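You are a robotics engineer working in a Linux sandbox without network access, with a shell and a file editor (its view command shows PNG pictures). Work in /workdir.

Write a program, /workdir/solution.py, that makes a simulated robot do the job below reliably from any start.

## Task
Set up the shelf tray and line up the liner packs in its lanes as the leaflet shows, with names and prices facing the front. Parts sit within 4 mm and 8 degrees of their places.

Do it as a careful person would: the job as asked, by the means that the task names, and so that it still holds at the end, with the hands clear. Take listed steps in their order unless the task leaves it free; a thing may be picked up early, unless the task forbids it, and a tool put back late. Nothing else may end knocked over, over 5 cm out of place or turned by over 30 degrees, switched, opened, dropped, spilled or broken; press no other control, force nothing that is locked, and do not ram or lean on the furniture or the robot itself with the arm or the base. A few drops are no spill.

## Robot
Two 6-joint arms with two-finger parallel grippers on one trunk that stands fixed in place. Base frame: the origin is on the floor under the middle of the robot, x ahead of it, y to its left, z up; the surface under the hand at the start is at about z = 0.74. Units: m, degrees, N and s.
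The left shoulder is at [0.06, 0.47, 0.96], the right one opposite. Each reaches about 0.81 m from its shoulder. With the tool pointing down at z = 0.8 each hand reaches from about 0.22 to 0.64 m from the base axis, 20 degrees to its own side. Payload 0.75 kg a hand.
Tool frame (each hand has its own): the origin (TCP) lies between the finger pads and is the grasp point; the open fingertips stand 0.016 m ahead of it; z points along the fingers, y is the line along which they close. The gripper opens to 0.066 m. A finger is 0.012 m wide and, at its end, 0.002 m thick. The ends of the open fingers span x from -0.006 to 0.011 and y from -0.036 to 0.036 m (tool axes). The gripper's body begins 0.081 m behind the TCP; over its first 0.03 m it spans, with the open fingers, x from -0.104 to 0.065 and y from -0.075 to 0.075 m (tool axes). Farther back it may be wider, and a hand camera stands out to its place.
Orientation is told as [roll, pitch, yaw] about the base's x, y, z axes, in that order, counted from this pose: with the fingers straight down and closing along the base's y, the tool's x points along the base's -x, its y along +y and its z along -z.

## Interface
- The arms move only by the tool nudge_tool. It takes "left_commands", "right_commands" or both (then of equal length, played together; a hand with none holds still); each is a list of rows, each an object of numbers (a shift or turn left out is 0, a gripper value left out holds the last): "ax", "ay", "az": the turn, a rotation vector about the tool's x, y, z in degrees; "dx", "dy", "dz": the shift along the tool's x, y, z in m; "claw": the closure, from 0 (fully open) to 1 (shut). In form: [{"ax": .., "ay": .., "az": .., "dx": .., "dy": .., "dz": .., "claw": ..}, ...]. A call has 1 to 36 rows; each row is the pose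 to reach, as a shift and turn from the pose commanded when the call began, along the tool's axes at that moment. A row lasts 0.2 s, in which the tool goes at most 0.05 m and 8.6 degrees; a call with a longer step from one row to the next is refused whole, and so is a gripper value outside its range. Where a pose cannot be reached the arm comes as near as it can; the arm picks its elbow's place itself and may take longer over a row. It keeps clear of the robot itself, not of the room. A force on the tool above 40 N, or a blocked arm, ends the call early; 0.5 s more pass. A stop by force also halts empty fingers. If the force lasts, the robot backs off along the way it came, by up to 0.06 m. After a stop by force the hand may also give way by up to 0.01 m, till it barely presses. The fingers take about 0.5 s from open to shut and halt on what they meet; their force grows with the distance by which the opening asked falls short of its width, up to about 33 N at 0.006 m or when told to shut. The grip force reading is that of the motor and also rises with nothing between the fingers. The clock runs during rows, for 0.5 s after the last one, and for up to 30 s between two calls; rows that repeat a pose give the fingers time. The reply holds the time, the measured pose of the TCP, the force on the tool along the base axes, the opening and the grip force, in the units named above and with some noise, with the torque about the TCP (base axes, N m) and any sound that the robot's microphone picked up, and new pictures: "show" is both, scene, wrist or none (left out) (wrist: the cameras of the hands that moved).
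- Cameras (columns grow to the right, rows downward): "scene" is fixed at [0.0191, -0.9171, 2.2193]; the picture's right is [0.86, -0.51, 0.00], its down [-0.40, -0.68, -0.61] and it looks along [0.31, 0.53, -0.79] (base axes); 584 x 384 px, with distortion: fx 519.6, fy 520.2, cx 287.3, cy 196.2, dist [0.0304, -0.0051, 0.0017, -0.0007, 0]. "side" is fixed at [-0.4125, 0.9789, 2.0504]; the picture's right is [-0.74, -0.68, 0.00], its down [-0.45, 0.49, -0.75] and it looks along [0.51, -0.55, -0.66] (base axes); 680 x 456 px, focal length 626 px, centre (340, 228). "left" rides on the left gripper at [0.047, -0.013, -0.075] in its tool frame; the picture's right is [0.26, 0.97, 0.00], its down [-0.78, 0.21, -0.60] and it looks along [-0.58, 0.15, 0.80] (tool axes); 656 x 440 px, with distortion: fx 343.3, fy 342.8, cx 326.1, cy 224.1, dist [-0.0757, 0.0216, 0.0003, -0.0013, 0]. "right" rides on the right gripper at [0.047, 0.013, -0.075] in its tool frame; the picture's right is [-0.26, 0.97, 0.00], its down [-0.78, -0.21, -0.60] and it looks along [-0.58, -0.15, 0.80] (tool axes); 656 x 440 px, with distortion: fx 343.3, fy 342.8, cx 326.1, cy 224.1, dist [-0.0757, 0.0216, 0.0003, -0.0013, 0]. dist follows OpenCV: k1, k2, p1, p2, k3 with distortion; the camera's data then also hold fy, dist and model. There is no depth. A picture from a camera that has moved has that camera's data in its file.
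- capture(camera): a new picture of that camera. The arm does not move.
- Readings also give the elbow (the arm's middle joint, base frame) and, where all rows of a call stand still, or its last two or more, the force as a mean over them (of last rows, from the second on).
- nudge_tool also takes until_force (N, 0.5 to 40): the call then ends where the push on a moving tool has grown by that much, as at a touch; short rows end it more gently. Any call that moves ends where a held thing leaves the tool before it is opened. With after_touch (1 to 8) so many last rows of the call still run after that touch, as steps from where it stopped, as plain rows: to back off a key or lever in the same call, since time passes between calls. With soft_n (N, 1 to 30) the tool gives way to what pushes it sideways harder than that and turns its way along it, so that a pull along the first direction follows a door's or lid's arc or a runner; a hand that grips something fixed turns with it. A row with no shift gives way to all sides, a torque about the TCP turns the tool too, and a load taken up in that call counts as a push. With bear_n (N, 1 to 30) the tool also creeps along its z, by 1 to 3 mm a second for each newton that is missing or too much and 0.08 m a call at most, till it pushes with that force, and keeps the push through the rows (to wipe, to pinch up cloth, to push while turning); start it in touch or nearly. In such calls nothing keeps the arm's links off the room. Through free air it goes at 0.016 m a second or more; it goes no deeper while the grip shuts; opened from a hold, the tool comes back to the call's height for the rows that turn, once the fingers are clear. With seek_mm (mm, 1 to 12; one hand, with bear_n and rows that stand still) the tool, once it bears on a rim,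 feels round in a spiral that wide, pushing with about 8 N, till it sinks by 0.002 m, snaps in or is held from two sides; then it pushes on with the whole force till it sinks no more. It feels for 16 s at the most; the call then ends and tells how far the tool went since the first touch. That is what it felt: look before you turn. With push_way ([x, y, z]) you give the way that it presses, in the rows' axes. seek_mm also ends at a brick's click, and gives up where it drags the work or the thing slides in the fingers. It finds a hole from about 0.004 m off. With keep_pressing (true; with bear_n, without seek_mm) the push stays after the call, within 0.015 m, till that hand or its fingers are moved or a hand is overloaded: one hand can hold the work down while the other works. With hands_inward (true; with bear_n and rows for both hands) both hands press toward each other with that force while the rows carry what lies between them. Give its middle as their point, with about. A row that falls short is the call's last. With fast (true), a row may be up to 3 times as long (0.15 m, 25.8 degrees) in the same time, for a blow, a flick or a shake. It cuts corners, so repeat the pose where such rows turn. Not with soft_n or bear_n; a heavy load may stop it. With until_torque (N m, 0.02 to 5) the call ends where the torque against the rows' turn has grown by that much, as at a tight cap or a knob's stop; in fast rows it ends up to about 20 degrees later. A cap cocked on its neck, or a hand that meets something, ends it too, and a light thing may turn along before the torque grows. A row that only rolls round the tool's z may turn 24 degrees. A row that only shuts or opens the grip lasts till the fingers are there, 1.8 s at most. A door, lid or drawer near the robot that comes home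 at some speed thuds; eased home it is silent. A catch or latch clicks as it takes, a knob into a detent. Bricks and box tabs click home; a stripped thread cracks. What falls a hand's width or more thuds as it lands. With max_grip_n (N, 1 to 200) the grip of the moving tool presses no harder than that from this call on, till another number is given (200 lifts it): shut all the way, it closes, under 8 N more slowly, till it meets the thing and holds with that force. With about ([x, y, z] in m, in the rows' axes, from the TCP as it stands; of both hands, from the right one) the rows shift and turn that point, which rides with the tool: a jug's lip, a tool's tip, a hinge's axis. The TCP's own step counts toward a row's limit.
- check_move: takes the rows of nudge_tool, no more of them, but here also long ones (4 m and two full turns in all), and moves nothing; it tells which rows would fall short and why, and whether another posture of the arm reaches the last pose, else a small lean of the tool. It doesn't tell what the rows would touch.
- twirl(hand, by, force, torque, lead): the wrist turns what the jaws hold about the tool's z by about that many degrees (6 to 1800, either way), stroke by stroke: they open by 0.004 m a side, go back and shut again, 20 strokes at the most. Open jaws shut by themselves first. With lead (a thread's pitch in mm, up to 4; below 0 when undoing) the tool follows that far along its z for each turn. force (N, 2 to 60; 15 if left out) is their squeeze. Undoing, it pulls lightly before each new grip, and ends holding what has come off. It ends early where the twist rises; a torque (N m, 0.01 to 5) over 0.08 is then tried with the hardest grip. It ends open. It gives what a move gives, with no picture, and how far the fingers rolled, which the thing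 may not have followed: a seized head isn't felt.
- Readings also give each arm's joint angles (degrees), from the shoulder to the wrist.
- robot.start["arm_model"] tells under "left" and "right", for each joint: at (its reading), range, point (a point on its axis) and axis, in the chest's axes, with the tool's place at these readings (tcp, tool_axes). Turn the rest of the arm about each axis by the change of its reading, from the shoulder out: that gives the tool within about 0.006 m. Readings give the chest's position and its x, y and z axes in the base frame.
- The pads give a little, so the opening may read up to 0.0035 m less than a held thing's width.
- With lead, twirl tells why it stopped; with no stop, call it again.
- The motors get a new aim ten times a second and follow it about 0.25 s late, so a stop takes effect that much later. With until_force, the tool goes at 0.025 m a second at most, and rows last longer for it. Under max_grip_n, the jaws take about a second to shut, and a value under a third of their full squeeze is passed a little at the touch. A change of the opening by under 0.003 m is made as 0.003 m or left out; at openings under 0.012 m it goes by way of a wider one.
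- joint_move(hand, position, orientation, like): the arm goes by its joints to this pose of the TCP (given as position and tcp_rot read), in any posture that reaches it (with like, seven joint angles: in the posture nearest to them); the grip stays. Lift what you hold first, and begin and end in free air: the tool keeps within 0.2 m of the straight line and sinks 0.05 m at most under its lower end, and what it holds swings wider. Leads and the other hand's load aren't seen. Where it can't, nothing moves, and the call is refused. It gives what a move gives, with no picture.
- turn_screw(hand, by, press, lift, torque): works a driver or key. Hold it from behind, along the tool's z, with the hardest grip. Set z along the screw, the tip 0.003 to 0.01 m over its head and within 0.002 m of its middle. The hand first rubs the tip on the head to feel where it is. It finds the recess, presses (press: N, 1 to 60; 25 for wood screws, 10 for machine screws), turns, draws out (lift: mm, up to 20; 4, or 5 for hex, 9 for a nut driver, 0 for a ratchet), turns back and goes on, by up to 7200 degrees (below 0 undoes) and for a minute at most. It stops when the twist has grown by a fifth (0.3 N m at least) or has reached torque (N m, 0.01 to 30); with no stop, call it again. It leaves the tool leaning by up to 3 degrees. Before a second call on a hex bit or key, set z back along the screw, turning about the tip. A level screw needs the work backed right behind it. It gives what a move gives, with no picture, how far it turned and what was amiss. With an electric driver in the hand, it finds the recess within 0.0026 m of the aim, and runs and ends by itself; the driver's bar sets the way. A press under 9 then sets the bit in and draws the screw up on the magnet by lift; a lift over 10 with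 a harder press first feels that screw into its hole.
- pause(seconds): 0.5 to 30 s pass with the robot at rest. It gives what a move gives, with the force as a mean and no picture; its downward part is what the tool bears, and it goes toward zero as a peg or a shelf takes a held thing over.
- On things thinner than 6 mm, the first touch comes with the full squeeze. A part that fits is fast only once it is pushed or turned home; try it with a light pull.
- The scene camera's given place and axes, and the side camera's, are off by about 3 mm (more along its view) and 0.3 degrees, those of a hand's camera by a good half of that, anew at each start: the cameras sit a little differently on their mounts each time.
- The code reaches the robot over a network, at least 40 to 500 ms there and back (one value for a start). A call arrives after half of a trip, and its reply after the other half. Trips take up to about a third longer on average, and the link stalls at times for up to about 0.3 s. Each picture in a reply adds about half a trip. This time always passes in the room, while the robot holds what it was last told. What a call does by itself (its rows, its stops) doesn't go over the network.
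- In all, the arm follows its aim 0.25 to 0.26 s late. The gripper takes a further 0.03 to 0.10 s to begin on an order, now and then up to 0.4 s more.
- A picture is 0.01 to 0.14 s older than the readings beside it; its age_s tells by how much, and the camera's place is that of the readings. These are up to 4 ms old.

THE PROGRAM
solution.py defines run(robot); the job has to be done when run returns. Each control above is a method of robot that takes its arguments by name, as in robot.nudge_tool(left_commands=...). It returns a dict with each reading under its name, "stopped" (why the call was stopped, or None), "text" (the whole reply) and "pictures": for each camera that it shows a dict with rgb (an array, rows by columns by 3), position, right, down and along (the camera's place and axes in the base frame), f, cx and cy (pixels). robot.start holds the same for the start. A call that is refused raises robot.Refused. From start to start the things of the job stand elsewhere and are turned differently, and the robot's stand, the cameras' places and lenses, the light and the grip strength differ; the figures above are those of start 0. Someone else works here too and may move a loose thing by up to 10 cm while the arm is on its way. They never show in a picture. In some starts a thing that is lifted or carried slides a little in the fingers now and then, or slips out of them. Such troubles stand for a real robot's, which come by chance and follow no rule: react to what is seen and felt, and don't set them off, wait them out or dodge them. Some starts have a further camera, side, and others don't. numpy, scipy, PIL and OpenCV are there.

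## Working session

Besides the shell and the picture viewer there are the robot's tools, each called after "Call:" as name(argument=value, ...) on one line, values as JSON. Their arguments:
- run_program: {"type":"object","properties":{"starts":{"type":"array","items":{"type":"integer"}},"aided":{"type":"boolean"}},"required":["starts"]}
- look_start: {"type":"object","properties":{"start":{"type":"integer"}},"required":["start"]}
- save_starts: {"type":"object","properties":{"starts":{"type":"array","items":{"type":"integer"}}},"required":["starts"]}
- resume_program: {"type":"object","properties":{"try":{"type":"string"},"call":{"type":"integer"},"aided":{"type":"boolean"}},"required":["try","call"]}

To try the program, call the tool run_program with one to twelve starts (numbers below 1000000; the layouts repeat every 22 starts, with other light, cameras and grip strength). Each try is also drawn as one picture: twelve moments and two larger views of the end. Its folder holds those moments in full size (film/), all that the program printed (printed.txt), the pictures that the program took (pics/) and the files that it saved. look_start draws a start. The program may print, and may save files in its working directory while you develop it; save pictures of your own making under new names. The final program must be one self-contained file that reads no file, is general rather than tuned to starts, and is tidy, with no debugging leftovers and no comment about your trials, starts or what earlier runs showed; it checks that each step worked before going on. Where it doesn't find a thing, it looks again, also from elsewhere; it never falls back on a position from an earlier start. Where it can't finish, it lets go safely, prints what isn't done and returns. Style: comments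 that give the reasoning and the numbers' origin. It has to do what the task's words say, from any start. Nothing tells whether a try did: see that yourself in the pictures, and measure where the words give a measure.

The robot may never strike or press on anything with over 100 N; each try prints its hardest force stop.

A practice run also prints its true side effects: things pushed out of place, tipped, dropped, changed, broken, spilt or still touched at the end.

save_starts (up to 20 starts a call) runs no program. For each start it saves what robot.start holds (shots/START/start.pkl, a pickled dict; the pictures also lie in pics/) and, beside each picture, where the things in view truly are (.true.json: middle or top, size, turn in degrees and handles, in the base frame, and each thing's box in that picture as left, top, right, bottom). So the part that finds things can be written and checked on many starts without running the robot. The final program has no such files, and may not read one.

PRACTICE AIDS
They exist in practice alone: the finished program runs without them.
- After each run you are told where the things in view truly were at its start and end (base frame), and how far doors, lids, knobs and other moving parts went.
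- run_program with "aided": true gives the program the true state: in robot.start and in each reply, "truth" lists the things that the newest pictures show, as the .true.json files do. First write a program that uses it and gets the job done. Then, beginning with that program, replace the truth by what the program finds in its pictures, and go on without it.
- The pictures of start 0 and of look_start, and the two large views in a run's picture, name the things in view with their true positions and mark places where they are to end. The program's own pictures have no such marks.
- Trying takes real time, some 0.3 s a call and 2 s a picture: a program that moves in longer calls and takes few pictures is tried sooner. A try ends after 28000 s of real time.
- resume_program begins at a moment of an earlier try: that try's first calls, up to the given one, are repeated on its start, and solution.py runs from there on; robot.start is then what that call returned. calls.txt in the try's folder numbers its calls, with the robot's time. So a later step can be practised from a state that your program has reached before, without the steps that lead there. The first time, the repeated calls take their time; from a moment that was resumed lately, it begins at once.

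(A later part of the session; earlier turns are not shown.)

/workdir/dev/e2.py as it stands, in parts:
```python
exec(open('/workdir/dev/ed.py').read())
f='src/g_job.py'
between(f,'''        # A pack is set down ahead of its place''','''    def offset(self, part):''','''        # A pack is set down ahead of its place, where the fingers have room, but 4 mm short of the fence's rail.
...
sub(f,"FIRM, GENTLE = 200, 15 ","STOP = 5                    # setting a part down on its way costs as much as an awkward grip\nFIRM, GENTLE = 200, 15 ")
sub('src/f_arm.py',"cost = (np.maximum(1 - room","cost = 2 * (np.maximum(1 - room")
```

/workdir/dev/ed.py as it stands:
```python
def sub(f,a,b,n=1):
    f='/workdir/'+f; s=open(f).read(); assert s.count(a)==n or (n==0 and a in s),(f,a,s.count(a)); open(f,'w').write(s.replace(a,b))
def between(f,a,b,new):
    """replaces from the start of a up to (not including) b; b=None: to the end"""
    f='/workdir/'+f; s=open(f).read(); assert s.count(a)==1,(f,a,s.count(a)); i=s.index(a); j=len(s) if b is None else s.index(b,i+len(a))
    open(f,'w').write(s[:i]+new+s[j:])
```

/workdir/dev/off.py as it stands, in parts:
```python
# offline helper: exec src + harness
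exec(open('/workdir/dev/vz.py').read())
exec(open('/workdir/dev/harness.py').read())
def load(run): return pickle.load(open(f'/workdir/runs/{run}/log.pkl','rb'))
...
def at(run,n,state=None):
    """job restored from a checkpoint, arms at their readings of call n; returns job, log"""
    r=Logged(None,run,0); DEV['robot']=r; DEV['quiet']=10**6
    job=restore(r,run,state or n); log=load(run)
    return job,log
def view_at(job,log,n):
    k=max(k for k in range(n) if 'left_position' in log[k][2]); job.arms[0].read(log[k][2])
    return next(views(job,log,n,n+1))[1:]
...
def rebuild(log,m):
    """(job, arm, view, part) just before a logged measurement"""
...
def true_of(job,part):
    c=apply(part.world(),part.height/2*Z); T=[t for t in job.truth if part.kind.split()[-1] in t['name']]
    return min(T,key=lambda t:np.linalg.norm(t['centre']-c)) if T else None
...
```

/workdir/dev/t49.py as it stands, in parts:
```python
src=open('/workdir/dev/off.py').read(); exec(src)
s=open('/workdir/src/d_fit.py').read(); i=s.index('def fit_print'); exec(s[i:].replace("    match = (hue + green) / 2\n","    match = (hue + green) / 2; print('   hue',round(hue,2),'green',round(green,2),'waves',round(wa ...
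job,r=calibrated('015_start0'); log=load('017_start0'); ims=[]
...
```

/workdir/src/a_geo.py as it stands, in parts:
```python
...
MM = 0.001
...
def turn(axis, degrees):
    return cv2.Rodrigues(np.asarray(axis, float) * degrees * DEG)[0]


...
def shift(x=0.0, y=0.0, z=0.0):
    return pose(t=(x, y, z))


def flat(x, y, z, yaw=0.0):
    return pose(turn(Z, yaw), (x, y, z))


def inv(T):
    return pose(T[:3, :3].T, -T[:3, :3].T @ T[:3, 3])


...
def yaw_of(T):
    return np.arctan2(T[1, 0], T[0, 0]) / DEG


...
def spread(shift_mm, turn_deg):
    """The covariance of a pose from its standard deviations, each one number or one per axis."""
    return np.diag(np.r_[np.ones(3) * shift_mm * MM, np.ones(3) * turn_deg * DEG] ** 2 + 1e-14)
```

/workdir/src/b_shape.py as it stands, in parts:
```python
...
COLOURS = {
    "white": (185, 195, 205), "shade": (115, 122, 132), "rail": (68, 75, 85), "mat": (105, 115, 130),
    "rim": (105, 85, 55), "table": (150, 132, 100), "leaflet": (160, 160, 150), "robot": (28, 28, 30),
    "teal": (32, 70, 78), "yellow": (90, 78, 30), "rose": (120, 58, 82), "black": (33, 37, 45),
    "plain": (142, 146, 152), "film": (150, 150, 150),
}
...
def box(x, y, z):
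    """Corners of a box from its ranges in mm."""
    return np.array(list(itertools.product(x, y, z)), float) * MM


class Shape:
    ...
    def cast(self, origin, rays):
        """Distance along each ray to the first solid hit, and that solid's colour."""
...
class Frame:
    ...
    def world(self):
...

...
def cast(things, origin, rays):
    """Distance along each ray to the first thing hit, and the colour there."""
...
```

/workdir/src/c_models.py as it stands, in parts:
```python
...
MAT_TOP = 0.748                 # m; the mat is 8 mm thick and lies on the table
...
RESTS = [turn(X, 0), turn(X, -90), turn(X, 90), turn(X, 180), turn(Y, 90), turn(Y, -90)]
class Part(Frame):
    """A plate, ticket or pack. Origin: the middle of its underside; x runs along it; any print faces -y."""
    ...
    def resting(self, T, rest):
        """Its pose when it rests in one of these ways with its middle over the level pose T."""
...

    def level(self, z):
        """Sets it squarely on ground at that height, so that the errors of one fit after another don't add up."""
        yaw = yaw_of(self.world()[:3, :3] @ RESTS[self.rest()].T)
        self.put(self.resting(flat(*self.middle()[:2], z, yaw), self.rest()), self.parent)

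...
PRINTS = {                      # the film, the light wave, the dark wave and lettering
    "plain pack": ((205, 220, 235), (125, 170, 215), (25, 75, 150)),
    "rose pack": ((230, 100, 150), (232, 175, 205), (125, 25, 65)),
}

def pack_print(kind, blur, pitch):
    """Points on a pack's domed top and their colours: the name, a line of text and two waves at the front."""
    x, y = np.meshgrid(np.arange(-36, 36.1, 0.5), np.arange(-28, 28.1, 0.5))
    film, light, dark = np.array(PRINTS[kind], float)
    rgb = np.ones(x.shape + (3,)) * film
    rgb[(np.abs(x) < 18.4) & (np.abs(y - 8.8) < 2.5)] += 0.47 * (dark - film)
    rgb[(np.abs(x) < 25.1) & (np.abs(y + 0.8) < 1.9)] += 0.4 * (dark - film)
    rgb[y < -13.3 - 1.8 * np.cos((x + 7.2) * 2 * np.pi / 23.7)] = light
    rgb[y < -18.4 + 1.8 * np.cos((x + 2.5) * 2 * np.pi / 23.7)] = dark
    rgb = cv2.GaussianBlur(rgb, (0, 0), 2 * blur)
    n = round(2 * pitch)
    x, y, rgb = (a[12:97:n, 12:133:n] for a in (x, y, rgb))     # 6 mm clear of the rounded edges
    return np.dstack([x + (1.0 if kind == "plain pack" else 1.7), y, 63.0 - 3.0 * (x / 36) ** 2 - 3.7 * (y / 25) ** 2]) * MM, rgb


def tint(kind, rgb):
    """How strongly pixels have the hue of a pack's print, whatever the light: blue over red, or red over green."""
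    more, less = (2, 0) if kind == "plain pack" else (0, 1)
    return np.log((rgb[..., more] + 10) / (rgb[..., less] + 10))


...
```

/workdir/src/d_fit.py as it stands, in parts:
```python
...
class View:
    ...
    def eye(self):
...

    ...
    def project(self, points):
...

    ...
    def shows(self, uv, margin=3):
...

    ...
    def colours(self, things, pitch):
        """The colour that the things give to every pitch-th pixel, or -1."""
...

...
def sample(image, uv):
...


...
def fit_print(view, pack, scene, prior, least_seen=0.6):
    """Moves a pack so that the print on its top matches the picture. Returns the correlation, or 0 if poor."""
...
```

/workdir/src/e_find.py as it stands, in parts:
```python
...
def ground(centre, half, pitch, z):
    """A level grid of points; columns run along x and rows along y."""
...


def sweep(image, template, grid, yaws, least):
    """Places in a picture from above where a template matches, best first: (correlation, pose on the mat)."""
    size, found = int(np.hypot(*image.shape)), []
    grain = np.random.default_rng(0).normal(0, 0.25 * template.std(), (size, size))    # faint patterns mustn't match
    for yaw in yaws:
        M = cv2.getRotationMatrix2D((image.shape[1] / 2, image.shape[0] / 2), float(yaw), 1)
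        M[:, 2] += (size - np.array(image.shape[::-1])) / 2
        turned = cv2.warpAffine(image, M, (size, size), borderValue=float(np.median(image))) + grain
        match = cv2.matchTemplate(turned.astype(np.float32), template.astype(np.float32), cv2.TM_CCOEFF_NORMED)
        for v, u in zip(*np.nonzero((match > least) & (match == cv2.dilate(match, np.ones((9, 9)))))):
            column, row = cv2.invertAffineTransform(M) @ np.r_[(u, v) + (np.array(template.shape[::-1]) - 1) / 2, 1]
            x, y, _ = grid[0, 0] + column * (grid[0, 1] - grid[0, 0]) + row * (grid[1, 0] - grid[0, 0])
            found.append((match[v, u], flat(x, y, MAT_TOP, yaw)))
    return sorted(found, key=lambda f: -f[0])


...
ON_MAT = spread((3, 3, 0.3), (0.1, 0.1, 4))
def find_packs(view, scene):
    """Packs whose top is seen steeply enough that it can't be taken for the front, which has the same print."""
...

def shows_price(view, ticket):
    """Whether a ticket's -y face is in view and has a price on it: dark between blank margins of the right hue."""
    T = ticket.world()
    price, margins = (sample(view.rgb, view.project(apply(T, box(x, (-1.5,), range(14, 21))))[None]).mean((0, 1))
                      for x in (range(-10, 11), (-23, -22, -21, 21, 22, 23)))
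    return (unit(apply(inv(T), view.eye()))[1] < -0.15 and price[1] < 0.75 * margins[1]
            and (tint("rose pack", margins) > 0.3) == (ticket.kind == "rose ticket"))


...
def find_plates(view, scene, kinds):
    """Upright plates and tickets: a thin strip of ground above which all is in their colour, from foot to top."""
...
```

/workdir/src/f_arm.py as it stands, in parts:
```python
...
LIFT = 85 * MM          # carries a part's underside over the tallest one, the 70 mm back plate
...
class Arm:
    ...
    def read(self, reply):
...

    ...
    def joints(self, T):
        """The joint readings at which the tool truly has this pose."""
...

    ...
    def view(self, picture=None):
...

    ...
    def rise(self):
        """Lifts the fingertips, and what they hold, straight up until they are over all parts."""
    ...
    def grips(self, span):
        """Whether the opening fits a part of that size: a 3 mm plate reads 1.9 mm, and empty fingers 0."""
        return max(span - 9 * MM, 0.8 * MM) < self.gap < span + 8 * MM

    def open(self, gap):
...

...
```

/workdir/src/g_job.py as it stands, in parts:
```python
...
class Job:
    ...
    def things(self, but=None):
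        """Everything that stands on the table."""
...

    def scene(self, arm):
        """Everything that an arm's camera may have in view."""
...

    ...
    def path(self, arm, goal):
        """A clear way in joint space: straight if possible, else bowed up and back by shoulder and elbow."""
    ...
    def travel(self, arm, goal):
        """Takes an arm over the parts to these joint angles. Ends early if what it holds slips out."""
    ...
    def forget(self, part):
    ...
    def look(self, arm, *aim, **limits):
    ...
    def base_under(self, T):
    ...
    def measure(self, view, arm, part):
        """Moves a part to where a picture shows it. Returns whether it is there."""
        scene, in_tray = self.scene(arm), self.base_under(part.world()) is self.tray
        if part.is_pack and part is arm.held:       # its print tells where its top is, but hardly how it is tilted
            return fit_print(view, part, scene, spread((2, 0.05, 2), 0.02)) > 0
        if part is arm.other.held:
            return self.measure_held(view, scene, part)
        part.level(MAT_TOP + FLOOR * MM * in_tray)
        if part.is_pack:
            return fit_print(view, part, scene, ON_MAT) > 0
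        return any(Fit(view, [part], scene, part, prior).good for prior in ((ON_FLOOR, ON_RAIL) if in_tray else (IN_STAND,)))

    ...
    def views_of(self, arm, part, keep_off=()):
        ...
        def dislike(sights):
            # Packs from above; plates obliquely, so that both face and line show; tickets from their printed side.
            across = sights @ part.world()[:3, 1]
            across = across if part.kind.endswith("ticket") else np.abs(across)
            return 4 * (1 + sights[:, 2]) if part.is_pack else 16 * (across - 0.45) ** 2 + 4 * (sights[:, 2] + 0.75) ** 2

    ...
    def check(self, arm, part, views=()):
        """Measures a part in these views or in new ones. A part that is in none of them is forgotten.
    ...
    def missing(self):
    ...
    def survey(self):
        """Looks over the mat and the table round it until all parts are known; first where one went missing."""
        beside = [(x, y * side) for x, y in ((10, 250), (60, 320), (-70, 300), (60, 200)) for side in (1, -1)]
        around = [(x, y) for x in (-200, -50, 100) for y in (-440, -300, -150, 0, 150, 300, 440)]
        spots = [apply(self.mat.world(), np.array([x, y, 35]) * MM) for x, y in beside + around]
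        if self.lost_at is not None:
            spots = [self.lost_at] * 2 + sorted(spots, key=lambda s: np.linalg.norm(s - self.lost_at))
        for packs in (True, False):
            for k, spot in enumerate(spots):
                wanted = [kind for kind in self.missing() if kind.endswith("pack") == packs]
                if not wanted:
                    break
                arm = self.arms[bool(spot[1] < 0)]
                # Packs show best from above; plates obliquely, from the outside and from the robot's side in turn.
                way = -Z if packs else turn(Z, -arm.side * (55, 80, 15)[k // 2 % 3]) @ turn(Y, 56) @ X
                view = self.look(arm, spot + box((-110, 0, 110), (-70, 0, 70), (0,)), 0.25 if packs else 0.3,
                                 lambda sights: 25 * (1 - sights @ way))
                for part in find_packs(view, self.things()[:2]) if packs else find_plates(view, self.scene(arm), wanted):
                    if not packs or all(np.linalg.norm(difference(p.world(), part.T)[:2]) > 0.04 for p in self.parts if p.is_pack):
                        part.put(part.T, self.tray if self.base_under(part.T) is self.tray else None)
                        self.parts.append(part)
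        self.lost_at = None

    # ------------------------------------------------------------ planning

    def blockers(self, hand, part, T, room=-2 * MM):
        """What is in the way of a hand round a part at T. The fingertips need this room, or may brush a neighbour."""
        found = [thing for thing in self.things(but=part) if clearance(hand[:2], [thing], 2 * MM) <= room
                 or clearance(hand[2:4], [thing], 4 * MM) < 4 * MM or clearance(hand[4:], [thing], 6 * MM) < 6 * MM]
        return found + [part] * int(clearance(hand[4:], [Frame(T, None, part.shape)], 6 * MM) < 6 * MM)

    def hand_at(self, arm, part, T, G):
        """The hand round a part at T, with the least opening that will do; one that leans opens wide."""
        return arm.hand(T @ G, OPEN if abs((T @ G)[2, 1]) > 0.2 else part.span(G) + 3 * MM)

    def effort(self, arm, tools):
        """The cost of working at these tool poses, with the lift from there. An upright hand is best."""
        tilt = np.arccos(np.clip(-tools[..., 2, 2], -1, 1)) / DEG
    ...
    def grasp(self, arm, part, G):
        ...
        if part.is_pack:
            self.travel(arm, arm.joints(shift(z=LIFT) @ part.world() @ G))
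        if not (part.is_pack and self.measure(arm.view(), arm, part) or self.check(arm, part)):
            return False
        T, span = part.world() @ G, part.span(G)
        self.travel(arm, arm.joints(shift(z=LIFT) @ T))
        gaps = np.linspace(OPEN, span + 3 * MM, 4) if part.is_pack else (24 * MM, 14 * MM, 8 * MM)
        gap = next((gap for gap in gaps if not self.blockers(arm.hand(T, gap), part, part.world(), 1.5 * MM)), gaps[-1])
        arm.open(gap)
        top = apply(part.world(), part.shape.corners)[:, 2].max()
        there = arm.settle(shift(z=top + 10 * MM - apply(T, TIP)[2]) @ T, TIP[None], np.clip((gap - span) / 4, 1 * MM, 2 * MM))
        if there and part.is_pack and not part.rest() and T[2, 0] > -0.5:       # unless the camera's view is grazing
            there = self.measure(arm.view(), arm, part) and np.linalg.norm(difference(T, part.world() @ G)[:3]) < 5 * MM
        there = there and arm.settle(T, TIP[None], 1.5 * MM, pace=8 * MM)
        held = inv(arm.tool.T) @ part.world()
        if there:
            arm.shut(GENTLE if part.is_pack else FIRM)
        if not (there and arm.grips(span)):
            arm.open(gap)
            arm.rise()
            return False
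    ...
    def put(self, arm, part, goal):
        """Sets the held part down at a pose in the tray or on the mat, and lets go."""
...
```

View /workdir/v/a.png

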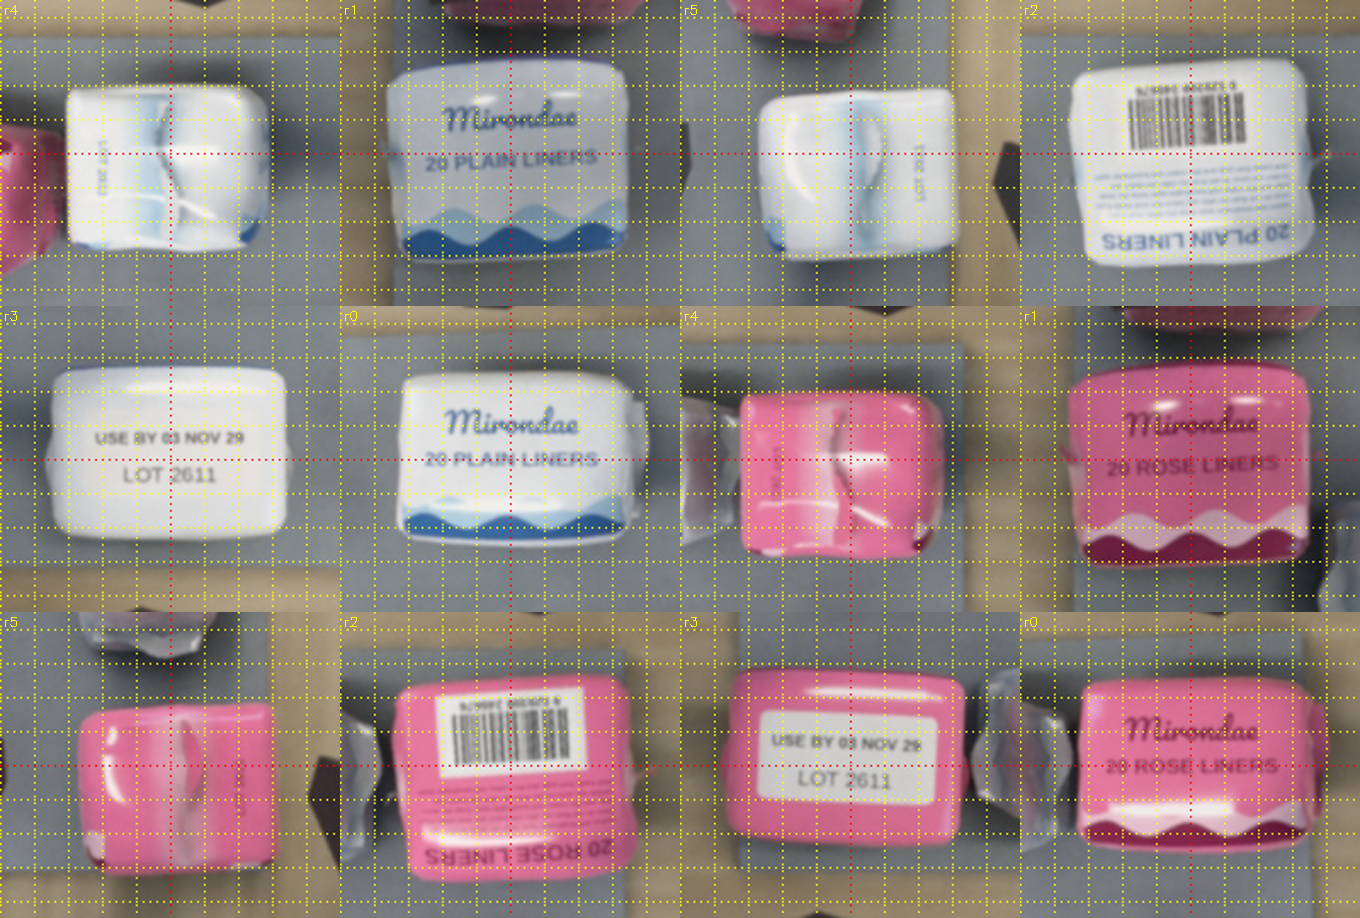

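```bash
cd /workdir; cat > /tmp/e3.py <<'E'
import sys; sys.path.insert(0,'/workdir/dev')
from ed import *
C='src/c_models.py'; G='src/g_job.py'; A='src/f_arm.py'; D='src/d_fit.py'; F='src/e_find.py'
between(C,'def pack_print(kind, blur, pitch):','def tint(','''def pack_face(kind, rest, x, y):
    """The colours of the face that is up in one of the RESTS, at places (mm) from its middle."""
    film, light, dark = np.array(PRINTS[kind], float)
    rgb, label, ink = np.ones(x.shape + (3,)) * film, COLOURS["white"], (0, 0, 0)
    if rest < 2:        # top and front have the same print: the name, a line of text and two waves
        y = y * (1, 51 / 59)[rest]
        rgb[y < -13.3 - 1.8 * np.cos((x + 7.2) * 2 * np.pi / 23.7)] = light
        rgb[y < -18.4 + 1.8 * np.cos((x + 2.5) * 2 * np.pi / 23.7)] = dark
        patches = [(18.4, 8.8, 2.5, dark, 0.47), (25.1, -0.8, 1.9, dark, 0.4)]
    elif rest == 2:     # the back: a label with a bar code, small print and a heading
        patches = [(21.5, 13.5, 12.5, label, 1), (17, 12.3, 7.8, ink, 0.5), (29, -8.5, 6.5, dark, 0.15), (27.5, -22.5, 2.3, dark, 0.45)]
    elif rest == 3:     # the underside: a label with two lines
        patches = [(26, 0, 13, label, 1), (22, 4.5, 1.8, ink, 0.3), (13.7, -6.3, 1.8, ink, 0.2)]
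    else:               # an end: the seam
        patches = [(6, 0, 26, light, 0.6)]
    for half_width, middle, half_height, colour, cover in patches:
        inside = (np.abs(x) < half_width) & (np.abs(y - middle) < half_height)
        rgb[inside] += cover * (colour - rgb[inside])
    return rgb


def pack_print(kind, blur, pitch):
    """Points on a pack's domed top and their colours."""
    x, y = np.meshgrid(np.arange(-36, 36.1, 0.5), np.arange(-28, 28.1, 0.5))
    rgb, n = cv2.GaussianBlur(pack_face(kind, 0, x, y), (0, 0), 2 * blur), round(2 * pitch)
    x, y, rgb = (a[12:97:n, 12:133:n] for a in (x, y, rgb))     # 6 mm clear of the rounded edges
    off_centre = 1.0 if kind == "plain pack" else 1.7
    return np.dstack([x + off_centre, y, 63 - 3.0 * (x / 36) ** 2 - 3.7 * (y / 25) ** 2]) * MM, rgb


''')
between(F,'    size, found = int(np.hypot(*image.shape)), []','    return sorted(found, key','''    (h, w), found = image.shape[:2], []
    size, image, middle = int(np.hypot(h, w)), image - np.median(image, (0, 1)), (np.array(template.shape[1::-1]) - 1) / 2
    # Some grain is added, so that faint patterns don't match.
    grain = np.random.default_rng(0).normal(0, 0.25 * template.std((0, 1)), (size, size) + image.shape[2:])
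    for yaw in yaws:
        M = cv2.getRotationMatrix2D((w / 2, h / 2), float(yaw), 1)
        M[:, 2] += (size - w) / 2, (size - h) / 2
        turned = cv2.warpAffine(image, M, (size, size)) + grain
        match = cv2.matchTemplate(turned.astype(np.float32), template.astype(np.float32), cv2.TM_CCOEFF_NORMED)
        for v, u in zip(*np.nonzero((match > least) & (match == cv2.dilate(match, np.ones((9, 9)))))):
            column, row = cv2.invertAffineTransform(M) @ np.r_[(u, v) + middle, 1]
            x, y, _ = grid[0, 0] + column * (grid[0, 1] - grid[0, 0]) + row * (grid[1, 0] - grid[0, 0])
            found.append((match[v, u], flat(x, y, MAT_TOP, yaw)))
''')
sub(F,'def shows_price(','''def match_pack(view, pack, others, rests, centre, radius, yaws, pitch):
    """Moves a pack, fallen or not, to where its upper face with the mat round it matches a view from above best."""
    found = []
    for rest in rests:
        half = np.abs(RESTS[rest]) @ pack.size / 2
        x, y, _ = np.moveaxis(ground((0, 0), half[:2] + 8 * MM, pitch / 4, 0) / MM, 2, 0)
        x, y = x - x.mean(), y - y.mean()
        inside = (np.abs(x) < min(half[0] / MM, 35)) & (np.abs(y) < half[1] / MM - 0.5)     # the ends taper
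        rgb = np.where(inside[..., None], pack_face(pack.kind, rest, x, y), COLOURS["mat"])
        template = cv2.resize(np.log(cv2.GaussianBlur(rgb, (0, 0), 3) + 10), None, fx=0.25, fy=0.25, interpolation=cv2.INTER_AREA)
        grid = ground(centre, (radius + 0.05,) * 2, pitch, MAT_TOP + 2 * half[2])
        uv = view.project(grid)
        image = np.log(sample(view.rgb, uv) + 10)
        free = view.shows(uv) & (cast(others, view.eye(), grid.reshape(-1, 3) - view.eye())[1] < 0).reshape(uv.shape[:2])
        if free.any():
            image[~free] = np.median(image[free], 0)
            found += [(match, pack.resting(T, rest)) for match, T in sweep(image, template, grid, yaws, 0.6)[:1]]
    match, T = max(found, key=lambda f: f[0], default=(0, pack.world()))
    pack.put(T, pack.parent)
    return match


def shows_price(''')
E
python3 /tmp/e3.py; cat > dev/t62.py <<'E'
exec(open('/workdir/dev/off.py').read())
np.set_printoptions(precision=1)
run='023_start3';log=load(run);S=pickle.load(open(f'/workdir/runs/{run}/shots.pkl','rb'))
for i,(n,kind,rest,T,cam,snap) in enumerate(S):
    job,arm,v,_=rebuild(log,dict(call=n,before=snap,arm=0,part=None))
    P=min(job.parts,key=lambda p:np.linalg.norm(p.world()-T));job.parts.remove(P);out=[];t0=time.time()
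    for r in range(5):
        Q=Part(kind,np.eye(4));m=match_pack(v,Q,job.parts+[job.tray],[r],v.eye(),.16,np.arange(0,360,10),2*MM);out.append((m,Q))
    m,Q=max(out,key=lambda o:o[0]);t1=time.time()-t0
    t=true_of(job,P);e=(Q.middle()-t['centre'])[:2]/MM
    F=Q.world()@inv(Q.resting(np.eye(4),Q.rest()))
    m2=match_pack(v,Q,job.parts+[job.tray],[Q.rest()],Q.middle(),.015,yaw_of(F)+np.arange(-14,15,2),1*MM)
    print(n,kind[:4],rest,'->',Q.rest(),np.array([o[0] for o in out])*100,'err',e,'refined %.2f'%m2,(Q.middle()-t['centre'])[:2]/MM,'dz %.0f'%np.degrees(np.arccos(np.clip(Q.world()[:3,2]@T[:3,2],-1,1))),'off',int(np.linalg.norm((v.eye()-P.middle())[:2])/MM),round(t1,1))
E
python3 dev/t62.py
```

```text
308 plai 4 -> 4 [ 0.  67.1  0.  69.5 83.4] err [-0.2  2.9] refined 0.81 [0.3 3.4] dz 0 off 19 3.8
310 plai 4 -> 4 [62.6 65.2  0.  62.3 72.3] err [-2.3  9.5] refined 0.69 [-0.2 10.2] dz 64 off 123 3.8
334 plai 1 -> 1 [76.2 80.9  0.  72.  68.8] err [-1.7  3.4] refined 0.81 [-2.3  3.9] dz 4 off 17 3.7
336 plai 1 -> 0 [76.  73.8  0.  64.4 69.2] err [-8.8  8.8] refined 0.74 [-9.3  8.3] dz 90 off 122 3.5
363 plai 5 -> 4 [64.8 72.7  0.  74.4 82.8] err [0.3 5.5] refined 0.83 [-1.2  5.9] dz 4 off 17 3.9
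365 plai 5 -> 4 [62.1 64.1 60.4 71.7 80.9] err [-5.6  7.9] refined 0.79 [-5.1  7.4] dz 2 off 122 3.8
387 plai 2 -> 4 [ 0.  62.9 77.4 72.  83.9] err [0.9 5.2] refined 0.83 [1.5 4.7] dz 94 off 16 3.6
389 plai 2 -> 4 [62.  65.8 79.6 77.4 85.2] err [-14.   15.3] refined 0.84 [-13.4  14.8] dz 94 off 123 3.5
412 plai 4 -> 4 [65.9 73.1  0.  73.1 83.1] err [0.8 4.3] refined 0.82 [-0.7  4.8] dz 0 off 17 3.4
414 plai 4 -> 4 [64.5 66.9  0.  72.6 82.6] err [-6.2  6.1] refined 0.82 [-5.6  6.6] dz 176 off 122 3.0
438 plai 3 -> 3 [73.3 79.6 60.9 87.8 84.3] err [-0.3  3.6] refined 0.88 [-1.8  3.1] dz 0 off 17 3.2
440 plai 3 -> 3 [72.  77.1 66.  90.3 89. ] err [-1.3  5.7] refined 0.89 [-0.8  5.2] dz 0 off 123 3.3
463 plai 5 -> 4 [ 0.  66.7  0.  68.9 85.9] err [1.4 5.9] refined 0.84 [2.  5.4] dz 178 off 17 3.4
465 plai 5 -> 4 [61.7 65.4  0.  68.8 80.5] err [-3.7  8.5] refined 0.79 [-3.1  8. ] dz 176 off 124 3.5
498 plai 0 -> 0 [81.3 72.8  0.  64.5 66. ] err [-1.9  3.1] refined 0.79 [-1.4  4.6] dz 0 off 18 3.4
500 plai 0 -> 0 [84.2 80.8  0.  76.4 75.3] err [-0.2  5.2] refined 0.81 [0.3 5.7] dz 0 off 124 3.2
523 rose 4 -> 4 [ 0.   0.   0.  63.3 71.5] err [0. 4.] refined 0.70 [0.5 3.5] dz 0 off 18 3.2
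525 rose 4 -> 0 [0 0 0 0 0] err [-437. -386.] refined 0.00 [-437. -386.] dz 90 off 123 3.0
549 rose 1 -> 1 [68.  72.4  0.   0.   0. ] err [-1.6  4.3] refined 0.72 [-2.1  3.8] dz 2 off 17 3.0
551 rose 1 -> 3 [ 0.   0.   0.  62.1  0. ] err [-11.6  12.4] refined 0.62 [-12.1  10.9] dz 90 off 123 3.3
578 rose 5 -> 4 [ 0.   0.   0.   0.  70.5] err [-0.5  5.5] refined 0.70 [-1.   5.9] dz 4 off 18 3.1
580 rose 5 -> 0 [0 0 0 0 0] err [-430. -395.] refined 0.00 [-430. -395.] dz 90 off 124 3.5
604 rose 2 -> 4 [ 0.   0.  61.9  0.  62.5] err [1.4 6.7] refined 0.61 [1.9 6.2] dz 94 off 17 3.4
606 rose 2 -> 0 [0 0 0 0 0] err [-436. -390.] refined 0.00 [-436. -390.] dz 90 off 124 3.3
631 rose 4 -> 4 [ 0.   0.   0.  60.3 67.6] err [0.1 4.7] refined 0.67 [-0.4  5.2] dz 2 off 18 3.5
633 rose 4 -> 4 [ 0.   0.   0.   0.  66.2] err [-5.4  7.8] refined 0.66 [-5.9  8.3] dz 2 off 123 3.2
680 rose 3 -> 3 [ 0.  0.  0. 80.  0.] err [-1.7  3.2] refined 0.78 [-1.2  4.7] dz 0 off 18 3.0
682 rose 3 -> 3 [ 0.   0.   0.  70.4  0. ] err [-0.4  6.3] refined 0.66 [-0.9  6.8] dz 0 off 123 2.8
705 rose 5 -> 4 [ 0.   0.   0.   0.  67.4] err [-0.1  5.2] refined 0.66 [0.4 4.7] dz 178 off 16 2.8
707 rose 5 -> 0 [0 0 0 0 0] err [-437. -396.] refined 0.00 [-437. -396.] dz 90 off 123 2.8
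757 rose 0 -> 0 [70.4 64.4  0.   0.   0. ] err [-1.5  4.4] refined 0.69 [-0.9  5.9] dz 0 off 19 2.8
759 rose 0 -> 0 [0 0 0 0 0] err [-435. -391.] refined 0.00 [-435. -391.] dz 0 off 123 2.8
```

```bash
cd /workdir; cat > /tmp/e4.py <<'E'
import sys; sys.path.insert(0,'/workdir/dev')
from ed import *
F='src/e_find.py'
between(F,'def match_pack(','def shows_price(','''SG,CL,RIM=4,0.15,7
def match_pack(view, pack, others, rests, centre, radius, yaws, pitch):
    """Moves a pack, fallen or not, to where its upper face with the mat round it matches a view from above best."""
    def edges(rgb, pitch):
        """Only what changes within some mm counts, and no more if it's strong: not shade, and hardly highlights."""
        logs = np.log(rgb + 10)
        return np.clip(cv2.GaussianBlur(logs, (0, 0), 1.2 * MM / pitch) - cv2.GaussianBlur(logs, (0, 0), SG * MM / pitch), -CL, CL)

    found, (x, y) = [], np.meshgrid(np.arange(-41.75, 42, 0.5), np.arange(-35.75, 36, 0.5))
    for rest in rests:
        half = np.abs(RESTS[rest]) @ pack.size / 2
        inside = (np.abs(x) < min(half[0] / MM, 35)) & (np.abs(y) < half[1] / MM - 0.5)     # the ends taper
        template = edges(np.where(inside[..., None], pack_face(pack.kind, rest, x, y), COLOURS["mat"]), 0.5 * MM)
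        template = cv2.resize(template, None, fx=0.5 * MM / pitch, fy=0.5 * MM / pitch, interpolation=cv2.INTER_AREA)
        grid = ground(centre, (radius + 0.055,) * 2, pitch, MAT_TOP + 2 * half[2])
        uv = view.project(grid)
        free = view.shows(uv) & (cast(others, view.eye(), grid.reshape(-1, 3) - view.eye())[1] < 0).reshape(uv.shape[:2])
        image = edges(sample(view.rgb, uv), pitch) * free[..., None]
        found += [(match, pack.resting(T, rest)) for match, T in sweep(image, template, grid, yaws, 0.3)[:1]]
    match, T = max(found, key=lambda f: f[0], default=(0, pack.world()))
    pack.put(T, pack.parent)
    return match


''')
E
python3 /tmp/e4.py; sed -i 's/^np.set_printoptions(precision=1)/np.set_printoptions(precision=0);SG=float(os.environ.get("SG",4));CL=float(os.environ.get("CL",.15))/; s/np.arange(0,360,10),2\*MM/np.arange(0,360,6),2*MM/; s/v.eye(),.16,/P.middle()+.01,.04,/' dev/t62.py; python3 dev/t62.py
```

```text
308 plai 4 -> 4 [32. 37. 40. 46. 62.] err [-0.  5.] refined 0.61 [-0.  5.] dz 180 off 19 0.7
310 plai 4 -> 4 [ 0. 33. 35. 39. 40.] err [-4.  3.] refined 0.39 [-5.  3.] dz 172 off 123 0.7
334 plai 1 -> 1 [48. 72. 44. 56. 46.] err [-1.  3.] refined 0.76 [-1.  4.] dz 4 off 17 0.7
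336 plai 1 -> 1 [36. 46. 39. 39. 39.] err [-1.  5.] refined 0.48 [-1.  5.] dz 4 off 122 0.8
363 plai 5 -> 4 [ 0. 33. 36. 41. 58.] err [1. 7.] refined 0.62 [-0.  7.] dz 176 off 17 0.8
365 plai 5 -> 4 [37. 36. 40. 44. 58.] err [-5.  7.] refined 0.62 [-4.  8.] dz 178 off 122 0.8
387 plai 2 -> 2 [31. 48. 74. 35. 68.] err [1. 4.] refined 0.80 [-0.  4.] dz 4 off 16 0.7
389 plai 2 -> 2 [34. 42. 60. 50. 53.] err [-0.  5.] refined 0.62 [-0.  6.] dz 2 off 123 0.8
412 plai 4 -> 4 [31. 33. 37. 40. 60.] err [-0.  5.] refined 0.60 [-0.  5.] dz 2 off 17 0.8
414 plai 4 -> 4 [38. 32. 42. 39. 61.] err [-5.  6.] refined 0.63 [-5.  7.] dz 4 off 122 0.8
438 plai 3 -> 3 [47. 69. 44. 82. 50.] err [-2.  5.] refined 0.83 [-1.  4.] dz 0 off 17 0.8
440 plai 3 -> 3 [40. 66. 49. 68. 53.] err [-2.  7.] refined 0.68 [-2.  6.] dz 0 off 123 0.8
463 plai 5 -> 4 [ 0. 35. 42. 39. 69.] err [1. 6.] refined 0.69 [1. 5.] dz 2 off 17 0.8
465 plai 5 -> 4 [34. 33. 34. 36. 43.] err [-3.  7.] refined 0.42 [-3.  7.] dz 174 off 124 0.8
498 plai 0 -> 0 [68. 43. 33. 42. 43.] err [-1.  5.] refined 0.71 [-1.  5.] dz 0 off 18 0.8
500 plai 0 -> 0 [64. 60. 39. 41. 38.] err [1. 5.] refined 0.65 [1. 5.] dz 0 off 124 0.8
523 rose 4 -> 4 [34. 35. 35.  0. 43.] err [-0.  5.] refined 0.41 [-0.  5.] dz 180 off 18 0.8
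525 rose 4 -> 0 [40. 36.  0.  0.  0.] err [-90. -25.] refined 0.41 [-89. -20.] dz 90 off 123 0.8
549 rose 1 -> 1 [38. 61. 33. 31. 37.] err [-1.  4.] refined 0.66 [-1.  4.] dz 2 off 17 0.8
551 rose 1 -> 1 [36. 41. 33.  0.  0.] err [-1.  6.] refined 0.44 [-2.  5.] dz 4 off 123 0.8
578 rose 5 -> 4 [ 0.  0. 30.  0. 51.] err [1. 6.] refined 0.50 [-0.  6.] dz 178 off 18 0.8
580 rose 5 -> 0 [40. 37.  0.  0.  0.] err [-83. -34.] refined 0.40 [-82. -29.] dz 90 off 124 0.8
604 rose 2 -> 2 [32. 37. 68.  0. 46.] err [-0.  6.] refined 0.74 [-0.  5.] dz 4 off 17 0.8
606 rose 2 -> 2 [42. 37. 44.  0.  0.] err [-0.  6.] refined 0.46 [-0.  5.] dz 4 off 124 0.8
631 rose 4 -> 4 [ 0.  0.  0.  0. 48.] err [-0.  5.] refined 0.47 [-0.  5.] dz 4 off 18 0.8
633 rose 4 -> 0 [40. 37. 30.  0. 33.] err [-86. -29.] refined 0.41 [-85. -24.] dz 90 off 123 0.8
680 rose 3 -> 3 [38. 49. 30. 66. 34.] err [-1.  4.] refined 0.70 [-1.  4.] dz 0 off 18 0.8
682 rose 3 -> 3 [41. 37.  0. 56.  0.] err [-0.  4.] refined 0.55 [-0.  5.] dz 0 off 123 0.8
705 rose 5 -> 4 [ 0.  0. 33.  0. 52.] err [-0.  6.] refined 0.53 [-1.  5.] dz 4 off 16 0.8
707 rose 5 -> 0 [41. 37.  0.  0.  0.] err [-90. -35.] refined 0.41 [-89. -34.] dz 90 off 123 0.8
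757 rose 0 -> 0 [59. 45. 33.  0.  0.] err [-2.  4.] refined 0.66 [-1.  5.] dz 0 off 19 0.8
759 rose 0 -> 0 [47. 39. 34.  0.  0.] err [0. 2.] refined 0.46 [0. 2.] dz 0 off 123 0.8
```

```bash
cd /workdir; cat > /tmp/e5.py <<'E'
import sys; sys.path.insert(0,'/workdir/dev')
from ed import *
F='src/e_find.py'; G='src/g_job.py'; C='src/c_models.py'
between(F,'SG,CL,RIM=4','def shows_price(','''def edges(rgb, pitch):
    """What changes within a few mm in a picture from above, capped: shade drops out, and highlights count little."""
    fine, coarse = (cv2.GaussianBlur(np.log(rgb + 10), (0, 0), blur * MM / pitch) for blur in (1.2, 4))
    return np.clip(fine - coarse, -0.15, 0.15)


def match_pack(view, pack, scene, radius, least, anew=True):
    """Moves a pack that may have fallen over to where its upper face and the mat round that match a steep view.

    It is sought within a radius: anew in all rests and yaws, else as it is. Returns whether a match was that good.
    """
    rests, yaws, pitch = range(5), np.arange(0, 360, 6), 2 * MM       # both ends look alike
    if not anew:
        rests, yaws, pitch = [pack.rest()], pack.yaw() + np.arange(-14, 15, 2), 1 * MM
    others = [thing for thing in scene if isinstance(thing, Part) and thing is not pack]
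    found, (x, y) = [], np.meshgrid(np.arange(-41.75, 42, 0.5), np.arange(-35.75, 36, 0.5))
    for rest in rests:
        half = np.abs(RESTS[rest]) @ pack.size / 2
        inside = (np.abs(x) < min(half[0] / MM, 35)) & (np.abs(y) < half[1] / MM - 0.5)     # the ends taper
        template = edges(np.where(inside[..., None], pack_face(pack.kind, rest, x, y), COLOURS["mat"]), 0.5 * MM)
        template = cv2.resize(template, None, fx=0.5 * MM / pitch, fy=0.5 * MM / pitch, interpolation=cv2.INTER_AREA)
        grid = ground(pack.middle(), (radius + 0.055,) * 2, pitch, MAT_TOP + 2 * half[2])
        uv, rays = view.project(grid), grid.reshape(-1, 3) - view.eye()
        free = view.shows(uv) & (cast(others, view.eye(), rays)[1] < 0).reshape(uv.shape[:2])
        for match, T in sweep(edges(sample(view.rgb, uv), pitch) * free[..., None], template, grid, yaws, least):
            if all(np.linalg.norm(T[:2, 3] - other.middle()[:2]) > 45 * MM for other in others if other.is_pack):
                found.append((match, pack.resting(T, rest)))
                break
    if found:
        pack.put(max(found, key=lambda f: f[0])[1], pack.parent)
    return bool(found)


''')
sub(C,'''    def level(self, z):''','''    def yaw(self):
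        return yaw_of(self.world()[:3, :3] @ RESTS[self.rest()].T)

    def level(self, z):''')
sub(C,'''        yaw = yaw_of(self.world()[:3, :3] @ RESTS[self.rest()].T)
        self.put(self.resting(flat(*self.middle()[:2], z, yaw), self.rest()), self.parent)''','''        self.put(self.resting(flat(*self.middle()[:2], z, self.yaw()), self.rest()), self.parent)''')
sub(G,'''            return fit_print(view, part, scene, spread((2, 0.05, 2), 0.02)) > 0''','''            return not part.rest() and fit_print(view, part, scene, spread((2, 0.05, 2), 0.02)) > 0''')
sub(G,'''        if part.is_pack:
            return fit_print(view, part, scene, ON_MAT) > 0''','''        if part.is_pack and part.rest():
            return match_pack(view, part, scene, 10 * MM, 0.35, anew=False)
        if part.is_pack:
            return fit_print(view, part, scene, ON_MAT) > 0''')
sub(G,'''            return 4 * (1 + sights[:, 2]) if part.is_pack else 16 * (across - 0.45) ** 2 + 4 * (sights[:, 2] + 0.75) ** 2''','''            if part.is_pack:
                return (25 if part.rest() else 4) * (1 + sights[:, 2])
            return 16 * (across - 0.45) ** 2 + 4 * (sights[:, 2] + 0.75) ** 2''')
between(G,'        for packs in (True, False):','    # ------------------------------------------------------------ planning','''        for packs in (True, False):
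            eyes = []
            for k, spot in enumerate(spots):
                wanted = [kind for kind in self.missing() if kind.endswith("pack") == packs]
                if not wanted:
                    break
                arm = self.arms[bool(spot[1] < 0)]
                # Packs show best from above; plates obliquely, from the outside and from the robot's side in turn.
                way = -Z if packs else turn(Z, -arm.side * (55, 80, 15)[k // 2 % 3]) @ turn(Y, 56) @ X
                view = self.look(arm, spot + box((-110, 0, 110), (-70, 0, 70), (0,)), 0.25 if packs else 0.3,
                                 lambda sights: 25 * (1 - sights @ way), avoid=eyes)
                eyes.append(view.eye())
                for part in self.new_packs(arm, view, spot, wanted) if packs else find_plates(view, self.scene(arm), wanted):
                    part.put(part.T, self.tray if self.base_under(part.T) is self.tray else None)
                    self.parts.append(part)
        self.lost_at = None

    def new_packs(self, arm, view, spot, wanted):
        """The packs in a view that aren't known yet. One that went missing may have fallen over."""
        found = [pack for pack in find_packs(view, self.things()[:2])
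                 if all(np.linalg.norm((p.middle() - pack.middle())[:2]) > 0.04 for p in self.parts if p.is_pack)]
        if self.lost_at is None:
            return found
        hints = (Part(kind, shift(*spot)) for kind in wanted)
        hints = found or [pack for pack in hints if match_pack(view, pack, self.parts, 0.12, 0.33)][:1]
        # Only a look from right above tells which face is up.
        views = (self.look(arm, pack.middle() + box((-45, 45), (-45, 45), (25,)), 0.17, lambda s: 25 * (1 + s[:, 2])) for pack in hints)
        return [pack for pack, view in zip(hints, views) if match_pack(view, pack, self.parts, 0.02, 0.4) or pack in found]

''')
sub(G,'''        if part.is_pack:
            self.travel(arm, arm.joints(shift(z=LIFT) @ part.world() @ G))
        if not (part.is_pack and self.measure(arm.view(), arm, part) or self.check(arm, part)):''','''        upright_pack = part.is_pack and not part.rest()
        if upright_pack:
            self.travel(arm, arm.joints(shift(z=LIFT) @ part.world() @ G))
        if not (upright_pack and self.measure(arm.view(), arm, part) or self.check(arm, part)):''')
sub(G,"if there and part.is_pack and not part.rest() and T[2, 0]","if there and upright_pack and T[2, 0]")
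sub(G,'''            arm.open(gap)
            arm.rise()
            return False''','''            arm.open(gap)
            arm.rise()
            if there and part.is_pack:      # it is gone, or lies otherwise than it seemed
                self.forget(part)
            return False''')
sub('src/f_arm.py','< self.gap < span + 8 * MM','< self.gap < span + 5.5 * MM')
E
python3 /tmp/e5.py; cat > dev/t63.py <<'E'
# false hints: views with all parts known; true ones: the pack taken out
exec(open('/workdir/dev/off.py').read())
np.set_printoptions(precision=0)
sw=sweep;best=[]
def score(v,kind,parts,spot,radius):
    for least in(.6,.55,.5,.45,.42,.4,.38,.36,.33,.3):
        pass
    global sweep
    rec=[]
    def sweep(*a):
        f=sw(*a); f=[x for x in f if all(np.linalg.norm(x[1][:2,3]-o.middle()[:2])>.045 for o in parts if o.is_pack)]; rec.append(f[0][0] if f else 0); return f
    Q=Part(kind,shift(*spot));ok=match_pack(v,Q,parts,radius,.25);return np.array(rec)*100,Q
run='023_start3';log=load(run);S=pickle.load(open(f'/workdir/runs/{run}/shots.pkl','rb'))
for i,(n,kind,rest,T,cam,snap) in enumerate(S):
    if i%8>1: continue
    job,arm,v,_=rebuild(log,dict(call=n,before=snap,arm=0,part=None))
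    P=min(job.parts,key=lambda p:np.linalg.norm(p.world()-T))
    print(n,rest,[(k[:4],score(v,k,job.parts,P.middle(),.12)[0]) for k in PRINTS],'other kind',score(v,[k for k in PRINTS if k!=kind][0],[p for p in job.parts if p is not P],P.middle(),.03)[0])
job,log=at('020_start11',267)
P=min([p for p in job.parts if p.is_pack],key=lambda p:np.linalg.norm(p.middle()[:2]-(.448,.221)));job.parts.remove(P)
for n in(281,283,285,287,289,291):
    arm,v=view_at(job,log,n);s,Q=score(v,'plain pack',job.parts,P.middle(),.12);print(n,s,Q.rest(),Q.middle()/MM,[(t['centre'],t['tilt']) for t in log[n][2]['truth'] if t['tilt']>20])
E
python3 dev/t63.py
```

```text
308 4 [('plai', array([27., 28., 32., 32., 35.], dtype=float32)), ('rose', array([30., 30., 30.,  0., 26.]))] other kind [35. 38. 29.  0. 34.]
310 4 [('plai', array([34., 33., 32., 36., 37.], dtype=float32)), ('rose', array([45., 34., 30., 26.,  0.]))] other kind [36. 33. 27. 28.  0.]
412 4 [('plai', array([29., 29., 30., 32., 32.], dtype=float32)), ('rose', array([33., 31.,  0.,  0.,  0.]))] other kind [34. 34. 26.  0. 32.]
414 4 [('plai', array([34., 39., 39., 37., 43.], dtype=float32)), ('rose', array([42., 37., 30., 29., 28.], dtype=float32))] other kind [34. 33. 27. 31. 39.]
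523 4 [('plai', array([ 0.,  0., 31., 27., 29.])), ('rose', array([32., 27.,  0.,  0.,  0.]))] other kind [29. 32. 29. 38. 41.]
525 4 [('plai', array([31., 29., 33., 34., 32.], dtype=float32)), ('rose', array([41., 37., 28.,  0.,  0.]))] other kind [28. 28. 31. 37. 31.]
631 4 [('plai', array([28.,  0., 33., 30., 30.])), ('rose', array([26., 28.,  0.,  0.,  0.]))] other kind [27. 26. 27. 32. 39.]
633 4 [('plai', array([33., 29., 32., 33., 31.], dtype=float32)), ('rose', array([42., 34., 27.,  0.,  0.]))] other kind [32. 32. 34. 39. 31.]
281 [38. 33. 32. 32. 33.] 0 [444. 118. 778.] [([0.515, 0.229, 0.773], 85)]
283 [37. 32. 34. 30. 37.] 0 [444. 118. 778.] [([0.515, 0.229, 0.773], 85)]
285 [33. 34. 37. 35. 36.] 2 [397.  77. 774.] [([0.515, 0.229, 0.773], 85)]
287 [38. 35. 32. 39. 36.] 3 [505. 233. 778.] [([0.515, 0.229, 0.773], 85)]
289 [34. 34. 34. 40. 40.] 3 [477. 307. 778.] [([0.515, 0.229, 0.773], 85)]
291 [35. 35. 35. 38. 43.] 4 [503. 231. 784.] [([0.515, 0.229, 0.773], 85)]
```

```bash
cd /workdir; cat > /tmp/e6.py <<'E'
import sys; sys.path.insert(0,'/workdir/dev')
from ed import *
F='src/e_find.py'
sub(F,'def sweep(image, template, grid, yaws, least):','def sweep(image, template, grid, yaws, least, faint=0.25):')
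sub(F,'''    # Some grain is added, so that faint patterns don't match.
    grain = np.random.default_rng(0).normal(0, 0.25 * template''','''    # Some grain is added, so that patterns as faint as that share of the template's don't match.
    grain = np.random.default_rng(0).normal(0, faint * template''')
sub(F,'template, grid, yaws, least):\n            if all','template, grid, yaws, least, 0.8):\n            if all')
sub('dev/t63.py',"job.parts.remove(P)\nfor n in(281","job.parts=[p for p in job.parts if not(p.kind=='plain pack' and abs(p.middle()[1]-.22)<.03 and p.middle()[0]<.6)]\nfor n in(281")
sub('dev/t63.py',"radius,.25)","radius,.15)")
sub('dev/t63.py',"np.array(rec)*100","np.array(rec,float)*100")
E
python3 /tmp/e6.py; cat >> dev/t63.py <<'E'
log=load(run)
for i,(n,kind,rest,T,cam,snap) in enumerate(S):
    job,arm,v,_=rebuild(log,dict(call=n,before=snap,arm=0,part=None))
    P=min(job.parts,key=lambda p:np.linalg.norm(p.world()-T));s,Q=score(v,kind,[p for p in job.parts if p is not P],P.middle(),.02)
    print(n,kind[:4],rest,Q.rest(),s,end='\n' if i%2 else '   |  ')
E
python3 dev/t63.py
```

```text
308 4 [('plai', array([16., 17., 19., 19., 22.])), ('rose', array([18., 18., 19.,  0., 19.]))] other kind [28. 28. 21. 19. 30.]
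310 4 [('plai', array([23., 22., 21., 25., 28.])), ('rose', array([31., 24., 22., 19., 18.]))] other kind [26. 25. 20. 20. 19.]
412 4 [('plai', array([17., 16., 18., 20., 22.])), ('rose', array([21., 19., 15.,  0., 18.]))] other kind [24. 25. 19. 16. 30.]
414 4 [('plai', array([25., 28., 27., 28., 34.])), ('rose', array([28., 24., 23., 23., 25.]))] other kind [25. 21. 20. 23. 34.]
523 4 [('plai', array([16.,  0., 16., 16., 20.])), ('rose', array([21., 17., 16.,  0., 17.]))] other kind [21. 22. 21. 28. 33.]
525 4 [('plai', array([21., 18., 19., 19., 21.])), ('rose', array([28., 24., 18., 18., 17.]))] other kind [21. 19. 19. 28. 22.]
631 4 [('plai', array([17.,  0., 17., 17., 21.])), ('rose', array([ 0., 15.,  0.,  0., 17.]))] other kind [19. 18. 18. 25. 32.]
633 4 [('plai', array([22., 18., 19., 18., 19.])), ('rose', array([29., 24., 17., 17., 16.]))] other kind [24. 25. 22. 29. 25.]
281 [43. 47. 41. 38. 42.] 1 [511. 233. 774.] [([0.515, 0.229, 0.773], 85)]
283 [45. 43. 32. 39. 40.] 0 [515. 232. 778.] [([0.515, 0.229, 0.773], 85)]
285 [47. 45. 38. 38. 36.] 0 [514. 237. 778.] [([0.515, 0.229, 0.773], 85)]
287 [39. 48. 40. 48. 39.] 1 [510. 234. 774.] [([0.515, 0.229, 0.773], 85)]
289 [27. 30. 35. 27. 39.] 4 [501. 230. 784.] [([0.515, 0.229, 0.773], 85)]
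291 [33. 34. 36. 29. 41.] 4 [503. 231. 784.] [([0.515, 0.229, 0.773], 85)]
308 plai 4 4 [24. 28. 29. 35. 51.]   |  310 plai 4 4 [21. 22. 23. 27. 29.]
334 plai 1 1 [38. 55. 33. 45. 41.]   |  336 plai 1 1 [28. 33. 27. 29. 32.]
363 plai 5 4 [22. 24. 25. 33. 50.]   |  365 plai 5 4 [27. 26. 30. 34. 50.]
387 plai 2 4 [25. 36. 59. 31. 60.]   |  389 plai 2 4 [27. 29. 42. 39. 44.]
412 plai 4 4 [25. 25. 27. 32. 49.]   |  414 plai 4 4 [28. 20. 32. 28. 50.]
438 plai 3 3 [37. 52. 32. 66. 42.]   |  440 plai 3 3 [27. 45. 32. 49. 43.]
463 plai 5 4 [24. 27. 31. 32. 57.]   |  465 plai 5 4 [27. 25. 25. 27. 31.]
498 plai 0 0 [51. 33. 26. 33. 36.]   |  500 plai 0 0 [44. 43. 27. 32. 30.]
523 rose 4 4 [26. 26. 26. 21. 38.]   |  525 rose 4 0 [28. 21. 16. 16. 22.]
549 rose 1 1 [33. 48. 26. 25. 32.]   |  551 rose 1 1 [28. 32. 25. 16. 21.]
578 rose 5 4 [17. 20. 21. 21. 43.]   |  580 rose 5 0 [28. 21. 22. 18. 21.]
604 rose 2 2 [26. 29. 54. 18. 39.]   |  606 rose 2 2 [27. 23. 31. 21. 22.]
631 rose 4 4 [18. 20. 22. 20. 41.]   |  633 rose 4 0 [28. 22. 23. 16. 28.]
680 rose 3 3 [30. 39. 24. 53. 30.]   |  682 rose 3 3 [25. 26. 22. 41. 25.]
705 rose 5 4 [19. 22. 26. 17. 46.]   |  707 rose 5 0 [29. 22. 18. 18. 25.]
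757 rose 0 0 [49. 37. 27. 17. 23.]   |  759 rose 0 0 [34. 27. 27. 21. 26.]
```

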